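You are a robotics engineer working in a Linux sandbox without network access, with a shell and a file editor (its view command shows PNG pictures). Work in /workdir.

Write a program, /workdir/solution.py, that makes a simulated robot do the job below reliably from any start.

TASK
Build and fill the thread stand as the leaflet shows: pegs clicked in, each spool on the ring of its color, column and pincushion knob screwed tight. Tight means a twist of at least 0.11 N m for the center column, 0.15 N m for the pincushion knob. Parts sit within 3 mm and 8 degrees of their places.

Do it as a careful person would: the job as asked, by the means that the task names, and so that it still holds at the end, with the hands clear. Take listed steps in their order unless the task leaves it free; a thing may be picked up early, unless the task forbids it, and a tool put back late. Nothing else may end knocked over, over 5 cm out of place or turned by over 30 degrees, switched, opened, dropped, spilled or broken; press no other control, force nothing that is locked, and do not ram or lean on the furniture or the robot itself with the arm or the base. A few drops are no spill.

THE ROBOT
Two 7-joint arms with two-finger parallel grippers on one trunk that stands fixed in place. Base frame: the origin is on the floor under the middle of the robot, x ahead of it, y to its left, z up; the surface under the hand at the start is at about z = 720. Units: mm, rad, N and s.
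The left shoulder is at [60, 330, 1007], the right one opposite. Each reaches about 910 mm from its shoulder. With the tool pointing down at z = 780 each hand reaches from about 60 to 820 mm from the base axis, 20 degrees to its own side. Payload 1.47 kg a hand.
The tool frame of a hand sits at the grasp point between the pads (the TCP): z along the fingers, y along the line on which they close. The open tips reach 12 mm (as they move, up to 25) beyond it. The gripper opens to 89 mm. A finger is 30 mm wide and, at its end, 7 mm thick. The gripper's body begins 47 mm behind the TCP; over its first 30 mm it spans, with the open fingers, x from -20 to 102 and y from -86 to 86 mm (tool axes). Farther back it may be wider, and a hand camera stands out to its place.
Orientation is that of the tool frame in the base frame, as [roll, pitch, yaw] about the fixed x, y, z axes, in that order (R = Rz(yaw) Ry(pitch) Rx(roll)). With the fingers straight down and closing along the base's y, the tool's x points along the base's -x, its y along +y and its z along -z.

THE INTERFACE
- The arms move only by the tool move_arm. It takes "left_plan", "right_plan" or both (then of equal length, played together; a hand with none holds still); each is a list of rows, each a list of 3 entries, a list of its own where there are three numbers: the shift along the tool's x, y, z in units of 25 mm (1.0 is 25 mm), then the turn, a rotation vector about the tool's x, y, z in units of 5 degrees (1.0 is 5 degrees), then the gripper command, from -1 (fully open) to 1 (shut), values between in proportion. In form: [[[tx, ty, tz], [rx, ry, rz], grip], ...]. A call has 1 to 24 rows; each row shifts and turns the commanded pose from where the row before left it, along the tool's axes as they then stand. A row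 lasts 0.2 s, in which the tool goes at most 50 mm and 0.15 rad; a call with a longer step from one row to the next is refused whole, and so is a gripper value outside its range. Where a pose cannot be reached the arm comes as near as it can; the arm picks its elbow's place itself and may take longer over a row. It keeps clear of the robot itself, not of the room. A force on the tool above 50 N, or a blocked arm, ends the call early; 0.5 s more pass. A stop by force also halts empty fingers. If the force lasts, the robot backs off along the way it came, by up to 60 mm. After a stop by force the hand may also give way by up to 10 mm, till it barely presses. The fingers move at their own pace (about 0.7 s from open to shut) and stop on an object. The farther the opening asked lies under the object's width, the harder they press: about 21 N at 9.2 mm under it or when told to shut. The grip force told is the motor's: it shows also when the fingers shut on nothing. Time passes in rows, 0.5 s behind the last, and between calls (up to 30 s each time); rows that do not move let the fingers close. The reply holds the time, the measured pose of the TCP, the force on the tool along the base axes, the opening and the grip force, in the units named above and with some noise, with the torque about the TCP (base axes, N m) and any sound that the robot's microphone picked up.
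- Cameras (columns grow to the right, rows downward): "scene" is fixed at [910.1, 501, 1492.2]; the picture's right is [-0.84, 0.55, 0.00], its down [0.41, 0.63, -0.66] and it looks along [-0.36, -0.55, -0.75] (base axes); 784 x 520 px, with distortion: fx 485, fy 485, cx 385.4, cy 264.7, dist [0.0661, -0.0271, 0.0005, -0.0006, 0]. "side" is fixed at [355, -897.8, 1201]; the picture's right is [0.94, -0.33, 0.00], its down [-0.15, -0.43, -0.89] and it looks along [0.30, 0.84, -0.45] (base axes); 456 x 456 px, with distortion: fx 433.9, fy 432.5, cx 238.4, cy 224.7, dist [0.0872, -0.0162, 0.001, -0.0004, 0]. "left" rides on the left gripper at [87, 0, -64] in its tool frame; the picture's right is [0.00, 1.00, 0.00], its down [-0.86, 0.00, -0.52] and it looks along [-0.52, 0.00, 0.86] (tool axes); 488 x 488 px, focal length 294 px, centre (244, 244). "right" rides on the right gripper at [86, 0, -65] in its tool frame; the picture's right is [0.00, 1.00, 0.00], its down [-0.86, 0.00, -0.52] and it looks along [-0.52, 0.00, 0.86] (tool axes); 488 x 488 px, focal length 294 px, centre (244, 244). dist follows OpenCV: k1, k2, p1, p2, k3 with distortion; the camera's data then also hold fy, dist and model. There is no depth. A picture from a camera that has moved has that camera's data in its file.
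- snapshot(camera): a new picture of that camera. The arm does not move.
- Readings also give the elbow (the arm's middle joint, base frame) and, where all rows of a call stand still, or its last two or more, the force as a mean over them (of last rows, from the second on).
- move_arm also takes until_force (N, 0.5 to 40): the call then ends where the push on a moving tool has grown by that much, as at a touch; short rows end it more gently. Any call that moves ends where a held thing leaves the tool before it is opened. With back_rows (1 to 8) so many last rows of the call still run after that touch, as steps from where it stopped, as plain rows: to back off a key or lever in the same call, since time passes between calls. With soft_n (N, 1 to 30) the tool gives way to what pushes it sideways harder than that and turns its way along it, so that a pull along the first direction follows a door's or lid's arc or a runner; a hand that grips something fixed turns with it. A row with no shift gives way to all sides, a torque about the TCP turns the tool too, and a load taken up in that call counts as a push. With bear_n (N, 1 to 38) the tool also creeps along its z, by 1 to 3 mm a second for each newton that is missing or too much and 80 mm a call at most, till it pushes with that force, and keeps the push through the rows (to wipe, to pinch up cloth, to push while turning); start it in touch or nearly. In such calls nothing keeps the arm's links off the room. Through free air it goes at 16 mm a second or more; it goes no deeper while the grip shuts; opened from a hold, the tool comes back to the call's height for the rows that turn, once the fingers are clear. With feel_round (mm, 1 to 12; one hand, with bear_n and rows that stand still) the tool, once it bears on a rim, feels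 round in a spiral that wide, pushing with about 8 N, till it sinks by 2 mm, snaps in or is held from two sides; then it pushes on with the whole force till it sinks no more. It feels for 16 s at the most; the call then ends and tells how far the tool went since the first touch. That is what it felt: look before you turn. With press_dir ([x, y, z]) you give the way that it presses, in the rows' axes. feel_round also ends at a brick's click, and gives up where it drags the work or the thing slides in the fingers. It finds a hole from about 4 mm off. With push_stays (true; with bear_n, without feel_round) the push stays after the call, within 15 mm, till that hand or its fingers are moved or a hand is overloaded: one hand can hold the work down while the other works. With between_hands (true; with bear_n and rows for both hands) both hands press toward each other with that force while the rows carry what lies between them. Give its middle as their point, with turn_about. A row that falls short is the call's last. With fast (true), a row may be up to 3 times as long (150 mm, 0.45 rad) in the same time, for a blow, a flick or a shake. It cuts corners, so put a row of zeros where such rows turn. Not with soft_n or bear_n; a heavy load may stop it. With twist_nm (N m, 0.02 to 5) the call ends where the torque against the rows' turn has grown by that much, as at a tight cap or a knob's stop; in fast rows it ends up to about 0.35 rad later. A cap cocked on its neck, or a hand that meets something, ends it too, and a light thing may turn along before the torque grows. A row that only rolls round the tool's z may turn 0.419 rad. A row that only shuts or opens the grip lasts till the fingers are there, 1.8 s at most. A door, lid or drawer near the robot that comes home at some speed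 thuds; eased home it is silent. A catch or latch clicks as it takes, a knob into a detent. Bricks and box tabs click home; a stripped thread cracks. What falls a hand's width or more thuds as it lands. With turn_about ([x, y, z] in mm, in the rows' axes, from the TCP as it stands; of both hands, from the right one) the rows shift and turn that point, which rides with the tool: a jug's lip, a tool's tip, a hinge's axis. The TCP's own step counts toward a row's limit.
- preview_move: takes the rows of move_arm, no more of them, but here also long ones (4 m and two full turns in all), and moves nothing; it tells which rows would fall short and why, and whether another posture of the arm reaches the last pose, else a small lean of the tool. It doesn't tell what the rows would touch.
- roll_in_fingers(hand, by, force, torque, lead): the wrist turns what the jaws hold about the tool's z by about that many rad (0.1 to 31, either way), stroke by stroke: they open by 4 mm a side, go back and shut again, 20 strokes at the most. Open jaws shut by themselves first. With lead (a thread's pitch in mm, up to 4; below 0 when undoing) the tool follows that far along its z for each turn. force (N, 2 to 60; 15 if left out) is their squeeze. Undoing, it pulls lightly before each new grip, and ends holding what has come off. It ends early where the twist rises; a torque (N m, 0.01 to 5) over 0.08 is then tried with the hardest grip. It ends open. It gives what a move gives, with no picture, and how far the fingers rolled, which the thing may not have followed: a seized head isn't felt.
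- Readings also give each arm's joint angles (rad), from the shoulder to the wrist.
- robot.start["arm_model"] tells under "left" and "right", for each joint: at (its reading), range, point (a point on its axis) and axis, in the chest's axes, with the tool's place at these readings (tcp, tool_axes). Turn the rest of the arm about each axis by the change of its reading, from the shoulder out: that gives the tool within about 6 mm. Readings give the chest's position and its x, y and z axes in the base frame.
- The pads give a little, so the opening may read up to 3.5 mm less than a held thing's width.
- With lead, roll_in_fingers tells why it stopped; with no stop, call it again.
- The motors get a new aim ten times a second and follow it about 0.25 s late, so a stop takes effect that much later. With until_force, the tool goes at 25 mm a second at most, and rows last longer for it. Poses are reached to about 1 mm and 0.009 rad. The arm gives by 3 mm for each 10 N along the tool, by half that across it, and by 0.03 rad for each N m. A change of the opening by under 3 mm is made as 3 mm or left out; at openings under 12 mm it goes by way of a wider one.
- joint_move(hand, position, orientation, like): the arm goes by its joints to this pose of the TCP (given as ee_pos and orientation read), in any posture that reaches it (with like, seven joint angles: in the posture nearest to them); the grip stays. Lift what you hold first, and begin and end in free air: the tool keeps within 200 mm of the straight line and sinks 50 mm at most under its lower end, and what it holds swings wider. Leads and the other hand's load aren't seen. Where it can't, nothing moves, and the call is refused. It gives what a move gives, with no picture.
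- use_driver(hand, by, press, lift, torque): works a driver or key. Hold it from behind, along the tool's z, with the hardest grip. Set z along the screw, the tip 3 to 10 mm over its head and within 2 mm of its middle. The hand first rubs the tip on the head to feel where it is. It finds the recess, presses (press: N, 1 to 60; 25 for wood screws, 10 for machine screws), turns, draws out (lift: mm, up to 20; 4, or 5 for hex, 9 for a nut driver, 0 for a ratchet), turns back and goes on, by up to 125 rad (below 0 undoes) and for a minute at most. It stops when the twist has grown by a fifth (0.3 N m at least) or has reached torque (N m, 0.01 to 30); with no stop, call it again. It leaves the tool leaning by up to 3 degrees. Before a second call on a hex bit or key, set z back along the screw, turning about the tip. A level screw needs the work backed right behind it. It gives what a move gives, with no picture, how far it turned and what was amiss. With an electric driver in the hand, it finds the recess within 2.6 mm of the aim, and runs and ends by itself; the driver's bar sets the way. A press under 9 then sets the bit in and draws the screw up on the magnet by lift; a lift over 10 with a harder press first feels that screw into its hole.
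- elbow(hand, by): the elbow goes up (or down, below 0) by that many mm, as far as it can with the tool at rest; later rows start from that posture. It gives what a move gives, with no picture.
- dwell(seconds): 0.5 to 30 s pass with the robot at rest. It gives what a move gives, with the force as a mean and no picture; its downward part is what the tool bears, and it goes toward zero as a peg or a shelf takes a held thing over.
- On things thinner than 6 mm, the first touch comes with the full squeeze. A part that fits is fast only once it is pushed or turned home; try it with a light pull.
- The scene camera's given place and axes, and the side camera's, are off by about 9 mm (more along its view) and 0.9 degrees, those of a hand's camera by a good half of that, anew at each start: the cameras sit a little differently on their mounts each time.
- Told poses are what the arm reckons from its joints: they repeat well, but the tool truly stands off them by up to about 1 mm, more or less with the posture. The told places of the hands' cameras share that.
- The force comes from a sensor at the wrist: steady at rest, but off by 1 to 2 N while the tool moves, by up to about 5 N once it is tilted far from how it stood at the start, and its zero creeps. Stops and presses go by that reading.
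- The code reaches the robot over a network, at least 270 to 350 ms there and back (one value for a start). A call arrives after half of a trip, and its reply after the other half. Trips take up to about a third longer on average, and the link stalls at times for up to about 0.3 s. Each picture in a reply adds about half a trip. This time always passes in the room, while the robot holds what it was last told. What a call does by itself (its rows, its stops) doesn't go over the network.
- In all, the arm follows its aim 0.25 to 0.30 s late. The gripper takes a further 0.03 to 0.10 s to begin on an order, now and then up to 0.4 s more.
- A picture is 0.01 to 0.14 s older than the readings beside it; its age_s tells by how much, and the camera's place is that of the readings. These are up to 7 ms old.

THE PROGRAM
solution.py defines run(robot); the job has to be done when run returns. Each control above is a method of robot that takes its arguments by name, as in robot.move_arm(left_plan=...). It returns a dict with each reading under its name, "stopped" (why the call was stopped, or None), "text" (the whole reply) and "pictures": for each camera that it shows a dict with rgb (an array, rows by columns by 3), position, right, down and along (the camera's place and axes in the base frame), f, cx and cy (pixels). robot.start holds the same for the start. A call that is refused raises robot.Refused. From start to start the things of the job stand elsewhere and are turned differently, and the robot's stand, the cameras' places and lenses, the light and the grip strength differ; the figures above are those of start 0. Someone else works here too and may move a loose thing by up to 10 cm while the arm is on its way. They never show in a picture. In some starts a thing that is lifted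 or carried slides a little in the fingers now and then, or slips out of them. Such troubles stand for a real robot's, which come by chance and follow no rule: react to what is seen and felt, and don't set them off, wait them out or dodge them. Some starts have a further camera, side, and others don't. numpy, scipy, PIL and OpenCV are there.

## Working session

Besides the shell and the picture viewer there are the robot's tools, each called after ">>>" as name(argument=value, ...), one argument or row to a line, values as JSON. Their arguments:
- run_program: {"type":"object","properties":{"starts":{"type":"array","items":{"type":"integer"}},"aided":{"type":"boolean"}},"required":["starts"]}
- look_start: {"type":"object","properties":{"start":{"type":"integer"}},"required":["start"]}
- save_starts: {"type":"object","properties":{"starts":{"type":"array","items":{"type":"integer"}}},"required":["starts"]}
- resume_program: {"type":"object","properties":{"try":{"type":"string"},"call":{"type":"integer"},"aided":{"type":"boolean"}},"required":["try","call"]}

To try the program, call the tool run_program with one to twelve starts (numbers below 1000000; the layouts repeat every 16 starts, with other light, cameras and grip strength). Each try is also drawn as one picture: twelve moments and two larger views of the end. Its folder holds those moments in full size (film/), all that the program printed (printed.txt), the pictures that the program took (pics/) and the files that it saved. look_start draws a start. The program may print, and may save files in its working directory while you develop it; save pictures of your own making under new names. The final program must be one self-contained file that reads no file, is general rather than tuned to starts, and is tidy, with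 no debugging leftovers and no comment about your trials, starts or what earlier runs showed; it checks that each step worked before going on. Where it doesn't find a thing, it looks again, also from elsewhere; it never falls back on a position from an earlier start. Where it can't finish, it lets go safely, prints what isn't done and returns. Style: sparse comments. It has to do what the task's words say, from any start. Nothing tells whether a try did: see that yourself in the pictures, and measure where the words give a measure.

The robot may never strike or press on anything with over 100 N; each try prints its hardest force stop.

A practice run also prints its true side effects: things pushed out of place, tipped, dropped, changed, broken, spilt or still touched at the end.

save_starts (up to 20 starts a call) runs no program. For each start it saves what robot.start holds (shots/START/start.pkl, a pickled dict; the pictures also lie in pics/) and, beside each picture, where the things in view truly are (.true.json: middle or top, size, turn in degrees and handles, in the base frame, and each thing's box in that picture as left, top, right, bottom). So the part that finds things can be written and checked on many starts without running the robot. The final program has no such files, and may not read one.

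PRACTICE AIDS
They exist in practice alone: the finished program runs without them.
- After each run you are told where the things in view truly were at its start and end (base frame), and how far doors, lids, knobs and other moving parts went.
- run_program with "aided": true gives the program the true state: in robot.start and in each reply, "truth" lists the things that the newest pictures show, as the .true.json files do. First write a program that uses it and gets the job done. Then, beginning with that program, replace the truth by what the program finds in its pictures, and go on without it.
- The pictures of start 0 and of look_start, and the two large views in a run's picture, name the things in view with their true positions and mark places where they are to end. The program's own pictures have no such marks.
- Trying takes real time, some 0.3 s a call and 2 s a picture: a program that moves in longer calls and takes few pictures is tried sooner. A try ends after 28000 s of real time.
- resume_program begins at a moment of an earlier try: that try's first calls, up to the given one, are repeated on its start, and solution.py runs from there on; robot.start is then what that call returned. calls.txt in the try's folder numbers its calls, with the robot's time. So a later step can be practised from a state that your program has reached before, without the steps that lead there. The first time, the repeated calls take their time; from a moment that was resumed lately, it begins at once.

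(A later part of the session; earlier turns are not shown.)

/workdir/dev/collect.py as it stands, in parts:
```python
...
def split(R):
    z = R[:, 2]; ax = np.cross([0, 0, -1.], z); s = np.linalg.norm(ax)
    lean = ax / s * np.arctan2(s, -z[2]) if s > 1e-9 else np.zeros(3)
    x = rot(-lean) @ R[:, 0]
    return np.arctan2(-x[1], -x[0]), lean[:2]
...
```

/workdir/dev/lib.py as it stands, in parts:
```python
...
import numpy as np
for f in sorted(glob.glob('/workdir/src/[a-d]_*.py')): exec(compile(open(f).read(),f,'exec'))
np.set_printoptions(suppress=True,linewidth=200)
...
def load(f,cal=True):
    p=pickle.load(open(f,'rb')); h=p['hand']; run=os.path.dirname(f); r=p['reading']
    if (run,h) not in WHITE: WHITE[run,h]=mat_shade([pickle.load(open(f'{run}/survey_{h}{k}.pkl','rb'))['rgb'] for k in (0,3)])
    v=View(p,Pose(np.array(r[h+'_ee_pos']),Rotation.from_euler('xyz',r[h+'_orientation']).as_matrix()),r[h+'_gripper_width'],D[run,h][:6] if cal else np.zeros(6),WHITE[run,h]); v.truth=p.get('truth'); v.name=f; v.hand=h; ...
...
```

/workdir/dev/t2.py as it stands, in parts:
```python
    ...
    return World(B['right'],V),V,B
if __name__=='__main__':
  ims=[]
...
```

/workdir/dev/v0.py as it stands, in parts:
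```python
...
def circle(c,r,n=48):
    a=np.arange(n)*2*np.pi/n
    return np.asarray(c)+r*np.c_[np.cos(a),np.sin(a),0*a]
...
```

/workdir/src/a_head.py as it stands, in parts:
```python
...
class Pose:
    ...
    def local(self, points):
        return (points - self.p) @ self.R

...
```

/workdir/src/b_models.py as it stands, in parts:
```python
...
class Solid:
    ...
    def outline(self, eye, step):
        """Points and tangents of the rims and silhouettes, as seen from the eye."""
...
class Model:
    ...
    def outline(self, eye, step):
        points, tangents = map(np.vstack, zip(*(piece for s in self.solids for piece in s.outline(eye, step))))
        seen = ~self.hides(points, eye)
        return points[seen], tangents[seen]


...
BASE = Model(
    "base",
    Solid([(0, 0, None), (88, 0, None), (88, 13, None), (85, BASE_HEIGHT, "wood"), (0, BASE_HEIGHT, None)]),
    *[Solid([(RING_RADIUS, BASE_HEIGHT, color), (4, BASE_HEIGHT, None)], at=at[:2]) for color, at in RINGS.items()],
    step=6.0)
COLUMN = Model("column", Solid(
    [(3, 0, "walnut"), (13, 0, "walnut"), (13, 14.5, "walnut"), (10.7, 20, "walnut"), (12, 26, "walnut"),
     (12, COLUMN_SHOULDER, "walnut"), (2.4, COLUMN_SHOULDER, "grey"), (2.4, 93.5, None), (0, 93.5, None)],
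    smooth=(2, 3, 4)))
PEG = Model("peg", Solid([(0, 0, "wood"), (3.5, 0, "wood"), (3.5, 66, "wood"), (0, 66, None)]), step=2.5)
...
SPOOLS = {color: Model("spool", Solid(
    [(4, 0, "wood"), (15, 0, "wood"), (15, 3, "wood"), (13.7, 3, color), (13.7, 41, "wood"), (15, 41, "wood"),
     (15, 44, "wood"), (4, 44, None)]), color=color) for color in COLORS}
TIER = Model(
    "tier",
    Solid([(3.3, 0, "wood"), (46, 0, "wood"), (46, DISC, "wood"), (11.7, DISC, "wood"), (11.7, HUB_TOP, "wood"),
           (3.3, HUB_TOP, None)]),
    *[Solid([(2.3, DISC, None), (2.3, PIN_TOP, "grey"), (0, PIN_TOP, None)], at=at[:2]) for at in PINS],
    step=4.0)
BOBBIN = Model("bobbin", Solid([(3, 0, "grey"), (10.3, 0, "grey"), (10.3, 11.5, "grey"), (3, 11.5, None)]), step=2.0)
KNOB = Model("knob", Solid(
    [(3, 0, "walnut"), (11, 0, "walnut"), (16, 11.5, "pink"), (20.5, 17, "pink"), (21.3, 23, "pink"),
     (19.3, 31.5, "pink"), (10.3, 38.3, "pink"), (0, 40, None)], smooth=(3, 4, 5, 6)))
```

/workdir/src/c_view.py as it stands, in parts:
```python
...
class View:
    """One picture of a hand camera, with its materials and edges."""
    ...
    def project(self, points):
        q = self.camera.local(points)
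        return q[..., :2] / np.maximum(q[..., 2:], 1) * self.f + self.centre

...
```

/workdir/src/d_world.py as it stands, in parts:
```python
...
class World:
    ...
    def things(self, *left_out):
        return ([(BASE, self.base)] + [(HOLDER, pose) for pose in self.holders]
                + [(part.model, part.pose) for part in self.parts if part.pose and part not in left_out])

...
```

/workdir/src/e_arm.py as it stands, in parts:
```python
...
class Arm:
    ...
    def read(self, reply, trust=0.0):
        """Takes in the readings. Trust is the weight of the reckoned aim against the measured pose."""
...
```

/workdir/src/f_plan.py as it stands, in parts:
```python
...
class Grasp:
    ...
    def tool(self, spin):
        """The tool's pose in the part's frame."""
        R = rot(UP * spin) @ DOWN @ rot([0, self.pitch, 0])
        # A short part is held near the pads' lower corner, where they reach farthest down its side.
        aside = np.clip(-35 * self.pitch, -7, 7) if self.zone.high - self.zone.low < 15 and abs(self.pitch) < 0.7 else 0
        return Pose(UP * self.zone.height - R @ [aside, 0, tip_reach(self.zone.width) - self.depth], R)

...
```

>>> run_program(
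  starts=[6,9],
)

```text
start 6: the program crashed; ended at 220 s after 76 calls; force stops 0; side effects: none; picture: runs/006_start6/film.png
truly, at the start (base frame, mm): red wooden spool middle [563.0, -409.0, 748.0], turned -84.0 degrees; orange wooden spool middle [497.0, -180.0, 748.0], turned 121.0 degrees; yellow wooden spool middle [732.0, 326.0, 748.0], turned -72.0 degrees; green wooden spool middle [634.0, -305.0, 748.0], turned -69.0 degrees; blue wooden spool middle [630.0, -365.0, 748.0], turned -90.0 degrees; purple wooden spool middle [603.0, 93.0, 748.0], turned -45.0 degrees; bobbin tier middle [715.0, 125.0, 737.0], turned -90.0 degrees; wound bobbin middle [740.0, 202.0, 732.0], turned -161.0 degrees; wound bobbin middle [489.0, 208.0, 732.0], turned -162.0 degrees; wound bobbin middle [703.0, -339.0, 732.0], turned -153.0 degrees; wound bobbin middle [663.0, -414.0, 732.0], turned 25.0 degrees; center column middle [761.0, -385.0, 738.0], turned -64.0 degrees; spool peg middle [550.0, 85.0, 759.0], turned 180.0 degrees; spool peg middle [550.0, -215.0, 759.0], turned 180.0 degrees; spool peg middle [550.0, 135.0, 759.0], turned 180.0 degrees; spool peg middle [550.0, -265.0, 759.0], turned 180.0 degrees
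truly, at the end (base frame, mm): red wooden spool middle [563.0, -409.0, 748.0], turned -84.0 degrees; orange wooden spool middle [497.0, -180.0, 748.0], turned 121.0 degrees; yellow wooden spool middle [732.0, 326.0, 748.0], turned -72.0 degrees; green wooden spool middle [634.0, -305.0, 748.0], turned -69.0 degrees; blue wooden spool middle [630.0, -365.0, 748.0], turned -90.0 degrees; purple wooden spool middle [603.0, 93.0, 748.0], turned -45.0 degrees; bobbin tier middle [715.0, 125.0, 737.0], turned -90.0 degrees; wound bobbin middle [740.0, 202.0, 732.0], turned -161.0 degrees; wound bobbin middle [489.0, 208.0, 732.0], turned -162.0 degrees; wound bobbin middle [703.0, -339.0, 732.0], turned -153.0 degrees; wound bobbin middle [663.0, -414.0, 732.0], turned 25.0 degrees; center column middle [644.0, -66.0, 790.0], turned 65.0 degrees; spool peg middle [550.0, 85.0, 759.0], turned 180.0 degrees; spool peg middle [550.0, -215.0, 759.0], turned 180.0 degrees; spool peg middle [550.0, 135.0, 759.0], turned 180.0 degrees; spool peg middle [550.0, -265.0, 759.0], turned 180.0 degrees
o(*waypoints, opening=opening, rest=rest)
    ~~~~~~^^^^^^^^^^^^^^^^^^^^^^^^^^^^^^^^^^^^^^^^
  File "solution.py", line 803, in go
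    raise Trouble(f"the {self.name} arm didn't get there ({self.reply['stopped'] or 'out of reach'})")
<run_path>.Trouble: the right arm didn't get there (out of reach)

Traceback (most recent call last):
  File "solution.py", line 1469, in run
    job.park(arm)
    ~~~~~~~~^^^^^
  File "solution.py", line 1090, in park
    self.travel(arm, home) if self.world else arm.go(home)
    ~~~~~~~~~~~^^^^^^^^^^^
  File "solution.py", line 1099, in travel
    arm.go(*waypoints, opening=opening, rest=rest)
    ~~~~~~^^^^^^^^^^^^^^^^^^^^^^^^^^^^^^^^^^^^^^^^
  File "solution.py", line 803, in go
    raise Trouble(f"the {self.name} arm didn't get there ({self.reply['stopped'] or 'out of reach'})")
<run_path>.Trouble: the right arm didn't get there (out of reach)

start 9: the program ran to its end; ended at 287 s after 97 calls; force stops 0; side effects: stand peg is still touched; picture: runs/006_start9/film.png
truly, at the start (base frame, mm): red wooden spool middle [597.0, -201.0, 748.0], turned 162.0 degrees; orange wooden spool middle [492.0, -54.0, 748.0], turned -91.0 degrees; yellow wooden spool middle [765.0, 268.0, 748.0], turned -85.0 degrees; green wooden spool middle [524.0, -370.0, 748.0], turned 139.0 degrees; blue wooden spool middle [601.0, -351.0, 748.0], turned 2.0 degrees; purple wooden spool middle [597.0, 186.0, 748.0], turned -84.0 degrees; bobbin tier middle [731.0, 178.0, 737.0], turned 101.0 degrees; wound bobbin middle [492.0, 237.0, 732.0], turned 40.0 degrees; wound bobbin middle [558.0, 318.0, 732.0], turned 1.0 degrees; wound bobbin middle [680.0, -294.0, 732.0], turned 171.0 degrees; wound bobbin middle [672.0, -361.0, 732.0], turned -63.0 degrees; center column middle [764.0, -153.0, 737.0], turned -130.0 degrees; spool peg middle [550.0,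 135.0, 759.0], turned 180.0 degrees; spool peg middle [550.0, -165.0, 759.0], turned 180.0 degrees; spool peg middle [550.0, 185.0, 759.0], turned 180.0 degrees; spool peg middle [550.0, -215.0, 759.0], turned 180.0 degrees
truly, at the end (base frame, mm): red wooden spool middle [597.0, -201.0, 748.0], turned 162.0 degrees; orange wooden spool middle [492.0, -54.0, 748.0], turned -91.0 degrees; yellow wooden spool middle [765.0, 268.0, 748.0], turned -85.0 degrees; green wooden spool middle [524.0, -370.0, 748.0], turned 139.0 degrees; blue wooden spool middle [601.0, -351.0, 748.0], turned 2.0 degrees; purple wooden spool middle [597.0, 186.0, 748.0], turned -84.0 degrees; bobbin tier middle [731.0, 178.0, 737.0], turned 101.0 degrees; wound bobbin middle [492.0, 237.0, 732.0], turned 40.0 degrees; wound bobbin middle [558.0, 318.0, 732.0], turned 1.0 degrees; wound bobbin middle [680.0, -294.0, 732.0], turned 171.0 degrees; wound bobbin middle [672.0, -361.0, 732.0], turned -63.0 degrees; center column middle [649.0, -14.0, 789.0], turned -146.0 degrees; spool peg middle [400.0, -430.0, 947.0], turned 145.0 degrees; spool peg middle [550.0, -165.0, 759.0], turned 180.0 degrees; spool peg middle [550.0, 185.0, 759.0], turned 180.0 degrees; spool peg middle [550.0, -215.0, 759.0], turned 180.0 degrees
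^^^^^^^^^^^^^^^
  File "solution.py", line 1364, in fit
    self.measure_carrier(arm, seat, views)
    ~~~~~~~~~~~~~~~~~~~~^^^^^^^^^^^^^^^^^^
  File "solution.py", line 1353, in measure_carrier
    raise Trouble(f"the {model.kind} isn't where it was")
<run_path>.Trouble: the base isn't where it was
```

```bash
cd /workdir; cut -c1-420 runs/006_start6/log.txt | tail -n +1 | grep -v '  view' | head -150
```

```text
[   0     0]     . r [ 322.6 -632.2  979.5] [-6.28  0.   -0.  ] F [0. 0. 0.] T [0. 0. 0.] w 88.9 0.1 q [-0.4 -0.3 -0.4  2.3 -0.1  1.1  2.4]
[   0     0]     . l [443.4 129.1 977.5] [-0. -0.  0.] F [0. 0. 0.] T [0. 0. 0.] w 88.9 0.1 q [ 0.7 -0.1 -0.2  2.1 -0.   1.1 -2.6]
[   8     7]     . r [ 470.3 -429.8  985.2] [-0.59 -0.    0.  ] F [ 0.1 -0.1  0.1] T [0.01 0.02 0.01] w 88.9 0.1 q [ 0.2 -0.2 -0.4  2.2 -0.1  1.1 -2.7]
[  11     9]     . l [469.9 431.  985.5] [ 0.59  0.   -0.  ] F [ 0.2 -0.1 -0.1] T [ 0.01  0.02 -0.01] w 88.9 0.0 q [ 0.2 -0.2 -0.4  2.2 -0.1  1.1 -2.7]
[  13    10]     . r [ 470.  -430.3  985.4] [-0.58  0.   -0.  ] F [0.  0.  0.1] T [-0.01  0.01  0.  ] w 88.9 0.1 q [ 0.2 -0.2 -0.4  2.2 -0.1  1.1 -2.7]
[  17    13]     . r [ 660.3 -399.9  984.7] [-0.46 -0.06 -0.13] F [0.2 0.4 0.1] T [-0.06  0.03 -0.01] w 88.9 0.0 q [ 0.2  0.4 -0.4  1.6  0.1  1.1 -2.8]
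[  23    16]     . r [ 659.7 -109.6  985.4] [-0.   -0.   -0.15] F [0.1 0.  0.4] T [0.   0.02 0.  ] w 88.9 0.0 q [ 0.5  0.5 -0.1  1.4 -0.   1.1 -2.8]
[  27    19]     . r [ 468.7 -110.   984.7] [ 0.14 -0.   -0.  ] F [0.5 0.  0.1] T [0.01 0.05 0.  ] w 88.9 0.1 q [ 0.5 -0.  -0.   2.  -0.   1.1 -2.8]
[  32    22]     . r [605.3 -71.8 841.2] [ 0.07  0.02 -0.3 ] F [0.3 0.3 0.2] T [-0.05  0.05 -0.02] w 88.9 0.0 q [ 0.6  0.4 -0.1  1.9 -0.1  0.5 -2.6]
[  37    25]     . r [619.2 -51.9 876.5] [-0.58  0.   -0.  ] F [0.2 0.  0.1] T [0.   0.03 0.  ] w 88.9 0.0 q [ 0.6  0.6 -0.1  1.5  0.1  1.1 -2.1]
[  42    28]     . r [643.  -58.8 841.2] [-1.28 -0.    0.  ] F [0. 0. 0.] T [-0.01  0.   -0.01] w 88.9 0.0 q [ 0.6  0.7 -0.3  1.4  0.2  1.1 -1.5]
[  46    31]     . r [648.2 -64.1 851.5] [-1.98  0.09 -0.04] F [-0.1  0.3  0.1] T [-0.04 -0.02  0.  ] w 88.9 0.1 q [ 0.7  0.7 -0.3  1.5  0.3  1.  -0.9]
[  51    34]     . r [624.9 -79.2 841.2] [-2.68  0.16 -0.31] F [-0.1  0.3  0.2] T [-0.05  0.   -0.01] w 88.9 0.0 q [ 0.9  0.5 -0.5  1.9  0.5  0.4 -0.4]
[  53    34] mount [ 4.995 -3.17   2.181  0.001  0.006 -0.003] [644.19 -64.49 725.8 ] 0.5233939503542491
[  56    38]     . r [ 399.2 -430.2  979.5] [-1.79  0.   -0.  ] F [-0.2  0.3 -0.1] T [-0.05  0.    0.  ] w 88.9 0.0 q [ 0.6 -0.6 -0.8  2.4 -0.4  1.2 -1.3]
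[  58    39]     . l [469.6 429.  985.2] [ 0.59  0.   -0.  ] F [ 0.   0.  -0.1] T [0.01 0.   0.  ] w 88.9 0.0 q [ 0.2 -0.2 -0.4  2.2 -0.1  1.1 -2.7]
[  62    42]     . l [660.3 399.1 984.2] [ 0.47  0.07 -0.13] F [-0.1  0.   0.1] T [ 0.   -0.02  0.  ] w 88.9 0.0 q [ 0.2  0.4 -0.3  1.6  0.1  1.1 -2.8]
[  66    45]     . l [659.1 109.1 985.2] [-0.   -0.   -0.15] F [0. 0. 0.] T [-0.01  0.    0.01] w 88.9 0.0 q [ 0.5  0.5 -0.1  1.4 -0.   1.1 -2.8]
[  70    48]     . l [469.9 110.1 985. ] [-0.14  0.    0.  ] F [ 0.   0.3 -0.1] T [-0.04  0.    0.01] w 88.9 0.1 q [ 0.5 -0.  -0.   2.   0.   1.2 -2.8]
[  75    51]     . l [595.6 -51.6 841.4] [-0.24 -0.07 -0.29] F [-0.1 -0.1  0. ] T [ 0.01 -0.02  0.  ] w 88.9 0.2 q [ 0.7  0.6 -0.   1.7 -0.2  0.6 -2.6]
[  80    54]     . l [606.  -74.1 875.7] [0.4 0.  0. ] F [ 0.   0.2 -0.2] T [-0.02  0.    0.01] w 88.9 0.1 q [ 0.7  0.9 -0.1  1.1  0.   1.2 -2.1]
[  85    57]     . l [630.5 -71.4 841.2] [ 1.1 -0.  -0. ] F [-0.1  0.1  0. ] T [-0.01 -0.03  0.01] w 88.9 0.0 q [ 0.7  1.  -0.2  0.9  0.2  1.2 -1.5]
[  90    60]     . l [637.3 -67.2 851.4] [ 1.8  -0.1  -0.02] F [0.  0.1 0. ] T [-0.02  0.    0.01] w 88.9 0.1 q [ 0.7  0.9 -0.3  1.1  0.3  1.1 -0.9]
[  94    63]     . l [617.5 -47.  841.2] [ 2.5  -0.21 -0.28] F [-0.2  0.2  0. ] T [-0.02 -0.03  0.  ] w 88.9 0.1 q [ 1.   0.7 -0.4  1.7  0.5  0.5 -0.4]
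[  95    63] mount [ 3.804  6.275 -6.394  0.001 -0.001  0.01 ] [644.56 -65.45 724.78] 0.5228191172853823
[ 100    68]     . l [400.4 430.2 980.1] [ 1.79 -0.   -0.  ] F [-0.1  0.   0. ] T [ 0.   -0.01  0.  ] w 88.9 0.0 q [ 0.6 -0.6 -0.8  2.4 -0.4  1.2 -1.3]
[ 108    68] found yellow spool [731.3 324.9 747.3] 0 0.8
[ 112    68] found orange spool [ 496.6 -179.5  746.9] 0 0.86
[ 114    68] found red spool [ 562.5 -408.5  747.1] 0 0.81
[ 117    68] found purple spool [602.2  92.7 748.7] 0 0.73
[ 119    68] found blue spool [ 629.3 -364.6  747.7] 0 0.77
[ 123    68] found green spool [ 633.4 -304.6  747.3] 0 0.84
[ 124    68] found knob [ 699.4 -229.2  745.9] 49 0.69
[ 138    68] found column [ 760.3 -383.8  736.8] 91 0.67
[ 150    68] found tier [713.9 124.5 737.7] 0 0.8
[ 155    68] found bobbin [739.6 201.  730.9] 0 0.91
[ 155    68] found bobbin [ 662.5 -413.4  731.3] 0 0.87
[ 155    68] found bobbin [489.  207.3 730.7] 8 0.85
[ 155    68] found bobbin [ 702.5 -338.4  731.2] 0 0.84
[ 155    68] ===== center column
[ 156    68] plan column right  pitch 78 w 24 depth 1.5 open 33 [ 759.06 -396.24  758.9    -4.24    0.33   -0.15] [479.71 -45.   781.73  -3.14  -0.    -1.36]
[ 186    68] preview every row is in reach
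[ 186    68] route 0 1 [ 718.5  -344.21  810.44   -4.24    0.33   -0.15]
[ 192   103]     . r [ 718.4 -344.1  809.7] [-4.24  0.33 -0.15] F [-0.2  0.2  0.1] T [-0.04 -0.03 -0.02] w 60.1 0.0 q [ 0.4  0.9 -0.7  1.4  1.1  1.1  0.4]
[ 193   103] measure column [ 760.64 -382.83  736.59] moved [ 0.38  0.96 -0.19] tilt 92.1 0.66 0.66
[ 193   103] route 0 1 [ 755.83 -405.    784.76   -4.24    0.34   -0.14]
[ 196   105]     . r [ 755.7 -405.1  784.9] [-4.23  0.34 -0.14] F [0.3 0.1 0.5] T [-0.02  0.05  0.01] w 60.1 0.0 q [ 0.1  1.1 -0.7  1.1  1.1  1.2  0.4]
[ 198   105] measure column [ 760.57 -383.18  737.42] moved [-0.07 -0.35  0.83] tilt 91.5 0.66 0.62
[ 199   107]     . r [ 756.3 -402.6  779.4] [-4.23  0.33 -0.14] F [ 0.3 -0.2  0.4] T [0.01 0.05 0.02] w 32.8 0.1 q [ 0.2  1.1 -0.7  1.1  1.1  1.2  0.4]
[ 201   109]     . r [ 759.3 -395.5  759.2] [-4.23  0.33 -0.14] F [ 0.2 -0.2  0.4] T [0.   0.05 0.02] w 32.8 0.0 q [ 0.2  1.1 -0.7  1.1  1.1  1.2  0.4]
[ 205   111]     . r [ 759.2 -395.1  759.3] [-4.23  0.33 -0.14] F [ 0.6 -0.1  0.3] T [0.01 0.09 0.03] w 23.7 23.6 q [ 0.2  1.1 -0.7  1.1  1.1  1.2  0.4]
[ 205   111] gripped 23.7 [ 0.54 -0.1  23.45] [ 0.979 -0.    -0.205]
[ 208   112]     . r [ 759.7 -395.3  782.9] [-4.23  0.33 -0.15] F [ 0.4  0.  -0.3] T [0.01 0.06 0.01] w 23.7 23.8 q [ 0.2  1.1 -0.7  1.1  1.   1.2  0.5]
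[ 208   112] route 0 3 [479.94 -45.   806.07  -3.14  -0.    -1.36]
[ 219   118]     . r [480.6 -46.  807.3] [-3.15 -0.01 -1.36] F [0.1 1.1 0.6] T [-0.02  0.14 -0.16] w 23.7 24.0 q [ 1.4  1.  -0.3  2.3  1.1 -1.2  0.2]
[ 221   118] in hand column foot [-1.78 -0.53  0.12] axis [0.    0.004 0.001] [0.31] [0.41]
[ 223   119]     . r [480.3 -45.3 788. ] [-3.14  0.   -1.36] F [0.3 0.9 0.4] T [ 0.    0.13 -0.14] w 23.7 23.6 q [ 1.4  1.1 -0.3  2.2  1.1 -1.2  0.2]
[ 227   121]     . r [480.4 -45.  781.7] [-3.14  0.01 -1.36] F [0.4 1.3 1. ] T [-0.01  0.16 -0.15] w 23.7 24.1 q [ 1.4  1.1 -0.3  2.2  1.1 -1.2  0.3] | stopped in row 4 (right hand): the force on the tool changed by as much as was asked; the commanded pose now lies on the row's line, as far along as the tool got
[ 227   121] set down [0.5 0.  0.6]
[ 230   122]     . r [480.4 -45.  781.7] [-3.14  0.01 -1.36] F [0.2 1.2 1. ] T [-0.02  0.16 -0.17] w 35.1 0.0 q [ 1.4  1.1 -0.3  2.2  1.1 -1.2  0.3]
[ 231   124]     . r [479.4 -45.5 821.5] [-3.14  0.01 -1.36] F [0.2 1.  0.9] T [-0.01  0.15 -0.14] w 35.1 0.0 q [ 1.4  0.9 -0.3  2.3  1.1 -1.2  0.2]
[ 232   124] plan column right final pitch 0 w 24 depth 12.0 open 38 [503.   -45.   790.09  -1.05   0.    -0.  ] [644.56 -65.45 806.09  -1.22   0.    -0.  ]
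[ 234   124] preview every row is in reach
[ 234   124] route 0 3 [ 540.5  -109.95  837.78   -1.05    0.     -0.  ]
[ 242   131]     . r [ 540.  -109.8  838.5] [-1.05 -0.01 -0.  ] F [0.3 0.  0.5] T [0.01 0.04 0.  ] w 60.3 0.1 q [ 1.2  0.5 -0.9  2.   0.5  0.9 -2. ]
[ 244   131] measure column [501.72 -43.53 771.64] moved [-1.28  1.47  0.11] tilt 0.5 0.64 0.64
[ 244   131] route 0 1 [502.11 -43.19 835.2   -1.05  -0.01   0.01]
[ 245   133]     . r [501.9 -42.9 835.4] [-1.05 -0.01  0.  ] F [0.5 0.1 0.1] T [0.   0.08 0.  ] w 60.3 0.0 q [ 1.4  0.5 -0.9  2.   0.5  0.9 -1.9]
[ 246   133] measure column [501.67 -43.6  771.06] moved [-0.05 -0.07 -0.59] tilt 0.5 0.61 0.57
[ 248   136]     . r [502.2 -42.5 829.5] [-1.05 -0.01  0.01] F [0.4 0.1 0.1] T [-0.01  0.06  0.01] w 38.5 0.0 q [ 1.4  0.6 -0.9  1.9  0.5  0.9 -1.9]
[ 251   138]     . r [502.1 -43.3 789.5] [-1.05 -0.01  0.01] F [ 0.2 -0.1  0.2] T [0.02 0.02 0.01] w 38.5 0.1 q [ 1.3  0.6 -0.8  2.   0.6  0.8 -1.9]
[ 254   140]     . r [502.1 -43.1 789.8] [-1.05 -0.01  0.01] F [0.1 0.  0.3] T [0.01 0.06 0.01] w 23.1 24.1 q [ 1.3  0.6 -0.8  2.   0.6  0.8 -1.9]
[ 254   140] gripped 23.1 [-0.18 -0.42 13.5 ] [-0.    -0.003 -1.   ]
[ 257   141]     . r [501.4 -43.4 814.3] [-1.05 -0.01  0.01] F [ 0.2  0.  -0.4] T [0.01 0.03 0.01] w 23.1 24.1 q [ 1.4  0.6 -0.9  2.   0.6  0.9 -1.9]
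[ 257   141] route 0 1 [ 670.15 -135.95  848.78   -1.22    0.     -0.  ]
[ 260   143]     . r [ 669.9 -136.1  848.8] [-1.22  0.   -0.  ] F [ 0.3 -0.2 -0.1] T [0.03 0.05 0.01] w 23.1 23.3 q [ 0.8  0.9 -0.8  1.4  0.6  1.2 -2. ]
[ 261   143] in hand column foot [-1.77 -0.83  1.29] axis [-0.029  0.005  0.   ] [0.36] [0.46]
[ 261   143] carrier base [644.19 -64.58 724.58] 0.15 30.1 0.75
[ 261   143] route 0 1 [644.13 -64.48 826.08  -1.22  -0.    -0.  ]
[ 264   146]     . r [644.2 -63.8 826.1] [-1.22 -0.    0.  ] F [ 0.1  0.  -0.4] T [0.   0.02 0.01] w 23.1 24.6 q [ 1.   0.9 -0.8  1.4  0.7  1.1 -1.8]
[ 266   146] in hand column foot [-1.58 -0.31 -0.59] axis [ 0.018 -0.008  0.   ] [0.27] [0.34]
[ 268   148]     . r [644.1 -64.1 821. ] [-1.22 -0.    0.  ] F [ 0.1 -0.2 -0.1] T [0.04 0.02 0.01] w 23.1 24.1 q [ 1.   0.9 -0.8  1.4  0.7  1.1 -1.8]
[ 268   148] at [-0.13  0.36 14.92] [ 0.1 -0.2 -0.1]
[ 268   148] at [-0.13  0.36 14.92] [ 0.1 -0.2 -0.1]
[ 272   150]     . r [644.2 -64.2 809.7] [-1.22 -0.    0.  ] F [0.2 0.1 0.5] T [0.03 0.02 0.01] w 23.1 23.7 q [ 0.9  0.9 -0.8  1.4  0.7  1.1 -1.8] | stopped in row 5 (right hand): the force on the tool changed by as much as was asked; the commanded pose now lies on the row's line, as far along as the tool got
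[ 272   150] at [0.04 0.29 3.62] [0.2 0.1 0.5]
[ 481   213]     . r [643.7 -65.6 806.6] [0.34 0.   0.01] F [-0.1  0.  -0.1] T [-0.01  0.    0.  ] w 34.8 0.2 q [ 0.8  0.9 -0.6  1.4  0.5  1.1  3. ] | fingers rolled: 20.42 | strokes: 7
[ 481   213] at [-0.89 -0.7   0.52] [-0.1  0.  -0.1]
[ 481   213] at [-0.89 -0.7   0.52] [-0.1  0.  -0.1]
[ 486   215]     . r [643.7 -65.7 806.6] [0.34 0.   0.01] F [-0.1 -0.1 -0.2] T [0.01 0.   0.  ] w 30.7 0.0 q [ 0.8  0.9 -0.6  1.4  0.5  1.1  3. ]
[ 488   217]     . r [643.3 -65.8 870.3] [0.34 0.   0.01] F [ 0.2 -0.1  0.1] T [0.02 0.03 0.  ] w 30.7 0.1 q [ 0.8  0.8 -0.6  1.3  0.5  1.2  3. ]
[ 488   217] route 0 1 [687.99 -76.72 894.76  -0.26   0.01   0.01]
[ 491   219]     . r [668.7 -69.8 884.3] [-0.01  0.    0.  ] F [-0.1  0.1  0.3] T [-0.01  0.    0.01] w 59.5 0.0 q [ 1.   1.4 -1.7  1.1  1.5  1.8  3.1] | right hand out of reach, approached as far as the arm can: row 4 (row 4: joint 7 at its end (1 is at the shoulder); short by 12.0 mm and 0.122 rad)
[ 491   219] Traceback (most recent call last):
  File "solution.py", line 1465, in run
    job.work()
    ~~~~~~~~^^
  File "solution.py", line 1459, in work
    self.fill(seat)
    ~~~~~~~~~^^^^^^
  File "solution.py", line 1446, in fill
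    self.fit(part, seat, plan)
    ~~~~~~~~^^^^^^^^^^^^^^^^^^
  File "solution.py", line 1408, in fit
  File "solution.py", line 1197, in look_at
    self.travel(arm, pose, opening, rest=1)
    ~~~~~~~~~~~^^^^^^^^^^^^^^^^^^^^^^^^^^^^
  File "solution.py", line 1099, in travel
    arm.go(*waypoints, opening=opening, rest=rest)
    ~~~~~~^^^^^^^^^^^^^^^^^^^^^^^^^^^^^^^^^^^^^^^^
  File "solution.py", line 803, in go
    raise Trouble(f"the {self.name} arm didn't get there ({self.reply['stopped'] or 'out of reach'})")
<run_path>.Trouble: the right arm didn't get there (out of reach)

[ 491   219] route 0 1 [ 400.   -430.    980.     -1.79    0.     -0.  ]
[ 493   220]     . r [664.5 -77.  885.9] [-0.04  0.01  0.  ] F [0.  0.  0.1] T [0.01 0.   0.  ] w 59.5 0.1 q [ 1.   1.5 -1.8  1.2  1.6  1.8  3.1] | right hand out of reach, approached as far as the arm can: row 1 (row 1: joint 7 at its end (1 is at the shoulder); short by 28.0 mm and 0.105 rad)
```

```bash
cd /workdir; ls runs/006_start9 | grep -v '^v0'; cut -c1-420 runs/006_start9/log.txt | grep -v '  view' | sed -n '/found knob/,$p' | sed 's/ q \[.*\]\( |\|$\)/\1/; s/the force on the tool changed by as much as was asked.*/TOUCH/'; tail -12 runs/006_start6/calls.txt | cut -c1-300
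```

```text
calls.txt
film
film.png
log.txt
pics
printed.txt
solution.py
[ 118    62] found knob [ 861.3 -343.6  739.9] 0 0.58
[ 137    62] found column [ 764.  -154.2  737.9] 87 0.65
[ 150    62] found tier [730.6 177.3 737.3] 0 0.82
[ 157    62] found bobbin [557.3 317.6 732.3] 0 0.88
[ 157    62] found bobbin [ 680.6 -295.5  731.7] 0 0.87
[ 157    62] found bobbin [ 672.2 -362.6  732.2] 0 0.85
[ 157    62] found bobbin [491.4 236.6 731.8] 0 0.82
[ 157    62] ===== center column
[ 159    62] plan column right  pitch 70 w 24 depth 4.5 open 38 [ 758.18 -144.49  758.06   -0.89   -0.27   -0.13] [ 704.61 -214.29  785.08   -1.57    1.22   -0.  ]
[ 187    62] preview every row is in reach
[ 187    62] route 0 1 [ 786.72 -152.83  809.36   -0.29   -0.15   -0.26]
[ 192    96]     . r [ 787.1 -152.4  809.8] [-0.29 -0.15 -0.26] F [ 0.2 -0.1 -0.4] T [0.01 0.02 0.  ] w 60.1 0.1
[ 193    96] measure column [ 765.93 -155.39  736.36] moved [ 1.89 -1.23 -1.52] tilt 86.9 0.68 0.68
[ 193    96] route 0 1 [ 755.78 -136.83  787.95   -0.89   -0.27   -0.13]
[ 196    99]     . r [ 755.9 -136.8  788.1] [-0.89 -0.27 -0.13] F [0.8 0.4 0.1] T [-0.05  0.12 -0.03] w 60.1 0.0
[ 198    99] measure column [ 765.34 -155.24  737.05] moved [-0.59  0.14  0.69] tilt 86.8 0.73 0.75
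[ 200   101]     . r [ 756.1 -137.8  783. ] [-0.89 -0.27 -0.13] F [0.7 0.8 0.1] T [-0.1   0.11 -0.04] w 37.8 0.1
[ 202   103]     . r [ 759.3 -146.   756.9] [-0.89 -0.27 -0.13] F [ 0.6  0.5 -0.2] T [-0.09  0.07 -0.02] w 37.8 0.0
[ 204   105]     . r [ 759.6 -145.7  757.6] [-0.89 -0.27 -0.13] F [0.7 0.6 0.1] T [-0.07  0.09 -0.03] w 37.8 0.0
[ 208   107]     . r [ 759.6 -145.7  757.5] [-0.89 -0.27 -0.13] F [ 0.6  0.5 -0.1] T [-0.06  0.08 -0.02] w 23.8 22.1
[ 208   107] gripped 23.8 [ 0.29 -0.03 21.03] [ 0.94  -0.001 -0.342]
[ 211   108]     . r [ 759.2 -145.6  781.6] [-0.89 -0.27 -0.13] F [ 0.7  0.6 -0.7] T [-0.09  0.11 -0.04] w 23.8 22.3
[ 211   108] route 0 3 [ 704.61 -214.6   809.89   -1.57    1.22   -0.  ]
[ 217   112]     . r [ 704.7 -214.9  809.8] [-1.57  1.22 -0.  ] F [-0.6 -0.6  0.6] T [-0.1  -0.03 -0.07] w 23.8 22.4
[ 219   112] in hand column foot [-1.49  0.89 -1.26] axis [ 0.005 -0.008  0.014] [0.45] [0.55]
[ 222   114]     . r [ 704.6 -213.9  792.5] [-1.57  1.22 -0.  ] F [-0.6 -0.5  0.3] T [-0.06 -0.02 -0.07] w 23.8 21.9
[ 226   116]     . r [ 704.  -214.2  783.8] [-1.57  1.22 -0.  ] F [-0.2 -0.6  1.3] T [-0.07 -0.02 -0.05] w 23.8 21.4 | stopped in row 5 (right hand): TOUCH
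[ 226   116] set down [-0.6  0.4 -1.1]
[ 228   117]     . r [ 704.  -214.1  783.8] [-1.57  1.22 -0.  ] F [-0.4 -0.6  0.7] T [-0.05 -0.02 -0.04] w 35.1 0.0
[ 230   118]     . r [ 704.6 -214.4  822.9] [-1.57  1.22  0.  ] F [-0.5 -0.4  0.4] T [-0.05 -0.02 -0.05] w 35.1 0.0
[ 230   118] plan column right final pitch 0 w 24 depth 12.0 open 38 [ 704.61 -194.74  791.28   -1.75    0.     -0.  ] [644.22 -15.46 807.28  -1.4    0.    -0.  ]
[ 231   118] preview every row is in reach
[ 231   118] route 0 1 [ 691.59 -268.6   838.97   -1.75    0.     -0.  ]
[ 235   122]     . r [ 692.5 -268.7  839.2] [-1.74  0.   -0.  ] F [ 0.   0.4 -0.2] T [-0.06  0.    0.01] w 60.5 0.0
[ 236   122] measure column [ 705.06 -196.34  772.82] moved [ 0.44 -1.6   0.1 ] tilt 0.4 0.64 0.64
[ 236   122] route 0 1 [ 705.43 -196.16  836.38   -1.75   -0.      0.01]
[ 238   124]     . r [ 705.5 -195.6  836.2] [-1.74 -0.01  0.01] F [ 0.1  0.2 -0.2] T [-0.03  0.02  0.01] w 60.5 0.0
[ 239   124] measure column [ 704.76 -196.35  771.96] moved [-0.3  -0.01 -0.86] tilt 0.3 0.59 0.55
[ 242   126]     . r [ 704.6 -196.4  830.8] [-1.74 -0.01  0.01] F [-0.1  0.5 -0.1] T [-0.06 -0.02  0.01] w 38.2 0.0
[ 244   129]     . r [ 704.9 -196.5  789.9] [-1.74 -0.01  0.01] F [0.2 0.1 0.1] T [-0.01  0.03  0.01] w 38.2 0.1
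[ 246   130]     . r [ 704.9 -196.1  790.3] [-1.74 -0.01  0.01] F [0.1 0.2 0.5] T [-0.03  0.06  0.01] w 23.0 22.3
[ 246   130] gripped 23.0 [-0.13 -0.01 13.09] [-0.004 -0.003 -1.   ]
[ 249   132]     . r [ 704.5 -196.9  814. ] [-1.74 -0.01  0.01] F [-0.3  0.4 -0.7] T [-0.07 -0.04  0.01] w 23.0 21.8
[ 249   132] route 0 1 [657.15 -89.33 849.97  -1.4    0.    -0.  ]
[ 252   133]     . r [657.5 -89.1 850.1] [-1.4  0.  -0. ] F [ 0.  -0.2 -0.5] T [0.03 0.   0.01] w 23.0 22.0
[ 253   133] in hand column foot [-2.38 -0.09  2.46] axis [-0.036 -0.001  0.001] [0.48] [0.55]
[ 253   133] carrier base [645.81 -16.63 725.07] 0.2 29.9 0.76
[ 253   133] route 0 1 [645.77 -16.54 826.15  -1.4   -0.    -0.  ]
[ 256   136]     . r [646.3 -16.  826.5] [-1.4 -0.  -0. ] F [-0.2  0.  -0.3] T [ 0.   -0.03  0.01] w 23.0 22.1
[ 257   136] in hand column foot [-2.61 -0.35  2.4 ] axis [-0.035  0.001  0.001] [0.36] [0.49]
[ 259   138]     . r [646.5 -16.7 821.3] [-1.4 -0.  -0. ] F [-0.3 -0.2 -0.1] T [ 0.03 -0.04  0.01] w 23.0 21.9
[ 261   139]     . r [645.5 -16.7 821.3] [-1.4 -0.  -0. ] F [-0.1  0.1 -0.2] T [-0.01 -0.02  0.  ] w 23.0 22.4
[ 261   139] at [-0.19  0.   15.15] [-0.1  0.1 -0.2]
[ 261   139] at [-0.19  0.   15.15] [-0.1  0.1 -0.2]
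[ 265   141]     . r [645.4 -16.1 810.4] [-1.4 -0.  -0. ] F [-0.3 -0.1  0.1] T [ 0.01 -0.04  0.02] w 23.0 21.9 | stopped in row 5 (right hand): TOUCH
[ 265   141] at [-0.16  0.63  4.25] [-0.3 -0.1  0.1]
[ 464   204]     . r [646.3 -14.9 807.8] [0.51 0.01 0.  ] F [0.2 0.  0.1] T [0.01 0.03 0.01] w 34.7 0.1 | fingers rolled: 20.071 | strokes: 7
[ 464   204] at [0.26 2.33 1.65] [0.2 0.  0.1]
[ 464   204] at [0.26 2.33 1.65] [0.2 0.  0.1]
[ 588   248]     . r [645.6 -14.8 806.6] [-3.17  0.    0.01] F [ 0.5 -0.1  0. ] T [0.03 0.08 0.01] w 34.7 0.1 | fingers rolled: 6.144 | strokes: 5 | stopped: the twist at the wrist rose to the torque asked for
[ 588   248] at [-0.69  2.04  0.45] [ 0.5 -0.1  0. ]
[ 588   248] at [-0.69  2.04  0.45] [ 0.5 -0.1  0. ]
[ 591   249]     . r [645.6 -14.8 806.6] [-3.17  0.    0.01] F [ 0.4 -0.2  0. ] T [0.04 0.06 0.01] w 30.8 0.0
[ 594   251]     . r [645.5 -14.4 871. ] [-3.17  0.    0.01] F [0.7 0.2 0. ] T [-0.02  0.12  0.  ] w 30.8 0.1
[ 594   251] route 0 1 [571.34 -14.92 896.19  -3.17   0.     0.01]
[ 596   253]     . r [571.2 -15.2 896.2] [-3.17  0.    0.01] F [0.2 0.  0. ] T [0.02 0.04 0.01] w 60.1 0.1
[ 598   253] route 0 1 [646.56 -17.48 897.37  -3.77   0.15   0.21]
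[ 602   255]     . r [646.7 -18.1 897. ] [-3.77  0.15  0.21] F [ 0.  -0.5  0.1] T [ 0.08 -0.01 -0.01] w 60.1 0.1
[ 603   255] placed center column [3.3  1.61 0.39] 1.4 0.0 0.6
[ 603   255] ===== peg at yellow
[ 608   255] plan peg left final pitch 5 w 7 depth 9.0 open 21 [551.42 136.01 794.61   1.75  -0.09  -0.01] [698.14  13.79 801.27   3.31   0.02  -0.09]
[ 615   255] preview left hand would fall short: row 4, 5 (row 4: the arm would meet the other arm; short by 61.0 mm and 0.489 rad; no clear posture reaches the last pose from here; it does with the tool turned by [-0.297, -0.436, -0.035] rad about the base axes)
[ 615   255] plan peg right final pitch 5 w 7 depth 9.0 open 21 [552.15 133.3  794.6   -1.22   0.08   0.03] [698.62  12.95 801.26  -2.27   0.07  -0.06]
[ 616   255] preview every row is in reach
[ 616   255] route 0 3 [579.15  59.42 832.67  -1.22   0.08   0.03]
[ 623   266]     . r [579.8  59.8 832.3] [-1.22  0.08  0.03] F [ 0.2 -0.1  0.1] T [0.03 0.03 0.01] w 60.1 0.1
[ 625   266] measure peg [551.14 133.39 757.82] moved [-0.42 -1.24  0.29] tilt 0.0 0.76 0.76
[ 625   266] route 0 1 [552.58 129.39 828.03  -1.22   0.08   0.03]
[ 627   268]     . r [552.5 129.7 828.4] [-1.22  0.08  0.03] F [ 0.3 -0.1  0. ] T [0.04 0.05 0.01] w 60.1 0.1
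[ 629   268] measure peg [551.03 133.34 757.6 ] moved [-0.11 -0.06 -0.22] tilt 0.1 0.8 0.74
[ 630   271]     . r [553.1 129.9 822. ] [-1.22  0.08  0.03] F [0.2 0.  0. ] T [0.02 0.03 0.01] w 20.7 0.1
[ 633   273]     . r [551.9 132.  794.1] [-1.22  0.08  0.03] F [ 0.2 -0.3 -0.1] T [0.05 0.04 0.01] w 20.7 0.1
[ 634   274]     . r [551.7 131.7 795.4] [-1.22  0.08  0.03] F [ 0.3 -0.2 -0.1] T [0.04 0.04 0.01] w 20.7 0.0
[ 636   275]     . r [550.7 132.4 794.5] [-1.22  0.08  0.03] F [ 0.3 -0.3  0.4] T [0.05 0.05 0.01] w 20.7 0.0
[ 638   276]     . r [551.8 132.9 794.8] [-1.22  0.08  0.03] F [ 0.1 -0.2  0.3] T [0.05 0.01 0.01] w 20.7 0.0
[ 641   278]     . r [551.6 131.7 794.4] [-1.22  0.09  0.03] F [0.1 0.  0.1] T [0.02 0.06 0.02] w 6.6 21.4
[ 641   278] gripped 6.6 [ 0.35 -0.07 15.89] [ 0.09   0.005 -0.996]
[ 644   279]     . r [551.9 132.4 819.1] [-1.22  0.09  0.02] F [ 0.2  0.  -0.1] T [0.01 0.02 0.01] w 6.6 21.8
[ 645   279] route 0 3 [691.44 -68.7  830.05  -1.67   0.09  -0.01]
[ 651   283]     . r [691.4 -69.  830.7] [-1.67  0.08 -0.01] F [0.4 0.  0. ] T [0.02 0.07 0.01] w 6.6 22.1
[ 652   283] in hand peg foot [-1.79  0.74 -0.67] axis [ 0.023 -0.011  0.002] [0.36] [0.54]
[ 653   283] carrier base [647.74 -15.08 725.41] 0.23 27.6 0.02
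[ 653   283] Traceback (most recent call last):
  File "solution.py", line 1465, in run
    job.work()
    ~~~~~~~~^^
  File "solution.py", line 1459, in work
    self.fill(seat)
    ~~~~~~~~~^^^^^^
  File "solution.py", line 1446, in fill
    self.fit(part, seat, plan)
    ~~~~~~~~^^^^^^^^^^^^^^^^^^
  File "solution.py", line 1364, in fit
    self.measure_carrier(arm, seat, views)
    ~~~~~~~~~~~~~~~~~~~~^^^^^^^^^^^^^^^^^^
  File "solution.py", line 1353, in measure_carrier
    raise Trouble(f"the {model.kind} isn't where it was")
<run_path>.Trouble: the base isn't where it was

[ 653   283] route 0 1 [ 400.   -430.    980.     -1.79    0.     -0.  ]
[ 659   287]     . r [ 399.9 -429.1  981.9] [-1.79 -0.   -0.  ] F [ 0.7  0.3 -0.3] T [-0.02  0.1   0.01] w 6.6 21.9
65 143.3 s move_arm
66 143.7 s snapshot
67 145.7 s move_arm
68 146.0 s snapshot
69 147.7 s move_arm
70 149.7 s move_arm
71 150.1 s snapshot
72 213.4 s roll_in_fingers
73 215.1 s move_arm
74 216.8 s move_arm
75 218.7 s move_arm
76 219.8 s move_arm
```

View /workdir/runs/006_start9/film.png

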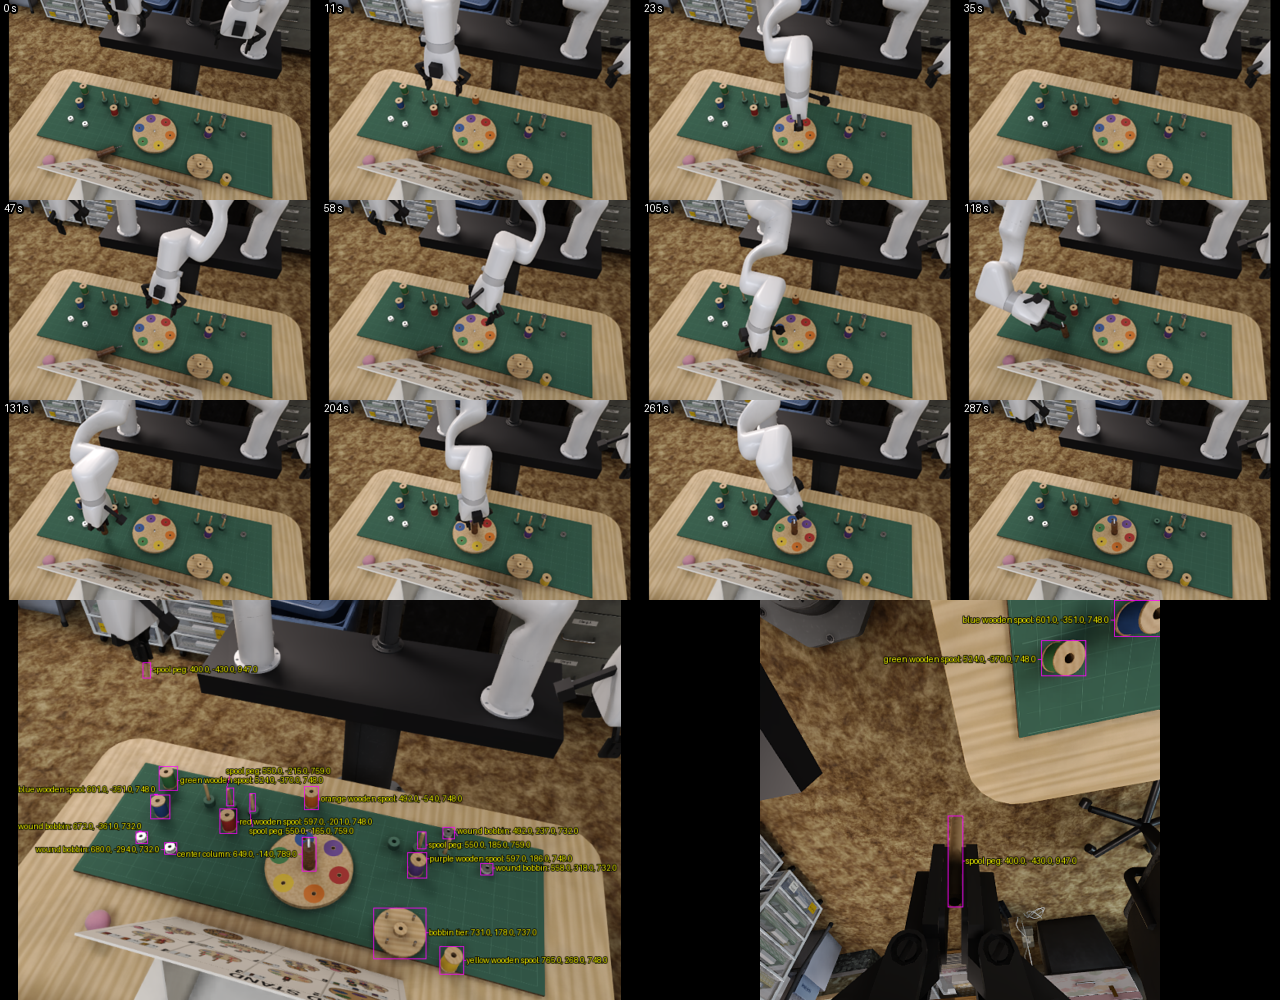

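```bash
cd /workdir; cat > dev/vlib.py <<'E'
import sys, pickle, glob, os, time
import numpy as np
for f in sorted(glob.glob('/workdir/src/[a-d]_*.py')): exec(compile(open(f).read(),f,'exec'))
np.set_printoptions(suppress=True,linewidth=200)
MODELS={'peg':PEG,'column':COLUMN,'tier':TIER,'bobbin':BOBBIN,'knob':KNOB,**{c+' spool':m for c,m in SPOOLS.items()}}
def rundir(r): return glob.glob('/workdir/runs/%s'%r.replace(':','_start').zfill(0))[0] if '/' not in r else r
def loadv(run,n):
    d=pickle.load(open('%s/v%03d.pkl'%(rundir(run),int(n)),'rb')); d['rgb']=cv2.imdecode(d['jpg'],1)
    v=View(d,Pose(*d['tool']),d['width'],d['mount'],d['white']); v.d=d; v.things=[]; v.held=None; v.n=n
    w=d.get('world')
    if w:
        v.things=[(BASE,Pose(*w['base']))]
        for name,p,seat,held in w['parts']:
            if held: v.held=(MODELS[name],v.tool@Pose(*w['hold']))
            elif p: v.things.append((MODELS[name],Pose(*p)))
    return v
def crop(v,c,half,size=420,things=None,text='',dots=True):
    u=v.project(c); s=half*294/np.linalg.norm(v.camera.p-c); k=size/2/s
    im=cv2.warpAffine(v.rgb[...,::-1].copy(),np.array([[k,0,size/2-u[0]*k],[0,k,size/2-u[1]*k]]),(size,size),flags=cv2.INTER_CUBIC)
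    im=(255*(im/255.)**0.75).astype(np.uint8)
    for m,pose in (things if things is not None else v.things+([v.held] if v.held else [])) if dots else []:
        if v.camera.local(pose.p)[2]<20: continue
        for p in (v.project(v.outline(m,pose)[0])-u)*k+size/2: cv2.circle(im,tuple(np.round(p).astype(int).tolist()),1,(0,255,0) if m.color!='green' else (255,0,255),-1)
    cv2.putText(im,text,(3,12),0,.45,(0,255,255),1)
    return im
def sheet(ims,out,cols=3):
    ims=list(ims)
    while len(ims)%cols: ims.append(ims[0]*0)
    cv2.imwrite(out,np.vstack([np.hstack(ims[i:i+cols]) for i in range(0,len(ims),cols)]))
if __name__=='__main__':
    # vlib.py run:start n[:half[:plain]] ...   half=0 whole picture
    run=sys.argv[1]; ims=[]
    for a in sys.argv[2:]:
        if '_' in a or a.count(':') and len(a.split(':')[0])==3 and a[0]=='0': run=a; continue
        a=a.split(':'); v=loadv(run,a[0]); half=float(a[1]) if len(a)>1 else 0
        if half: c=v.held[1](v.held[0].middle*0.5) if v.held else v.tool([0,0,50])
        else: c=v.camera([0,0,100]); half=83
        ims.append(crop(v,c,half,text=run+' '+a[0],dots=len(a)<3))
    sheet(ims,'/workdir/tmp/v.png',min(3,len(ims)))
E
grep -n -B1 -A1 'in hand\|placed' runs/006_start9/log.txt | grep view; python3 dev/vlib.py 006:9 21:60 24:55 25:55 27 28 31:50
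```

```text
77-[ 219   112]   view 21 right
101-[ 253   133]   view 24 right
106-[ 257   136]   view 25 right
128-[ 603   255]   view 28 right
153-[ 652   283]   view 31 right
```

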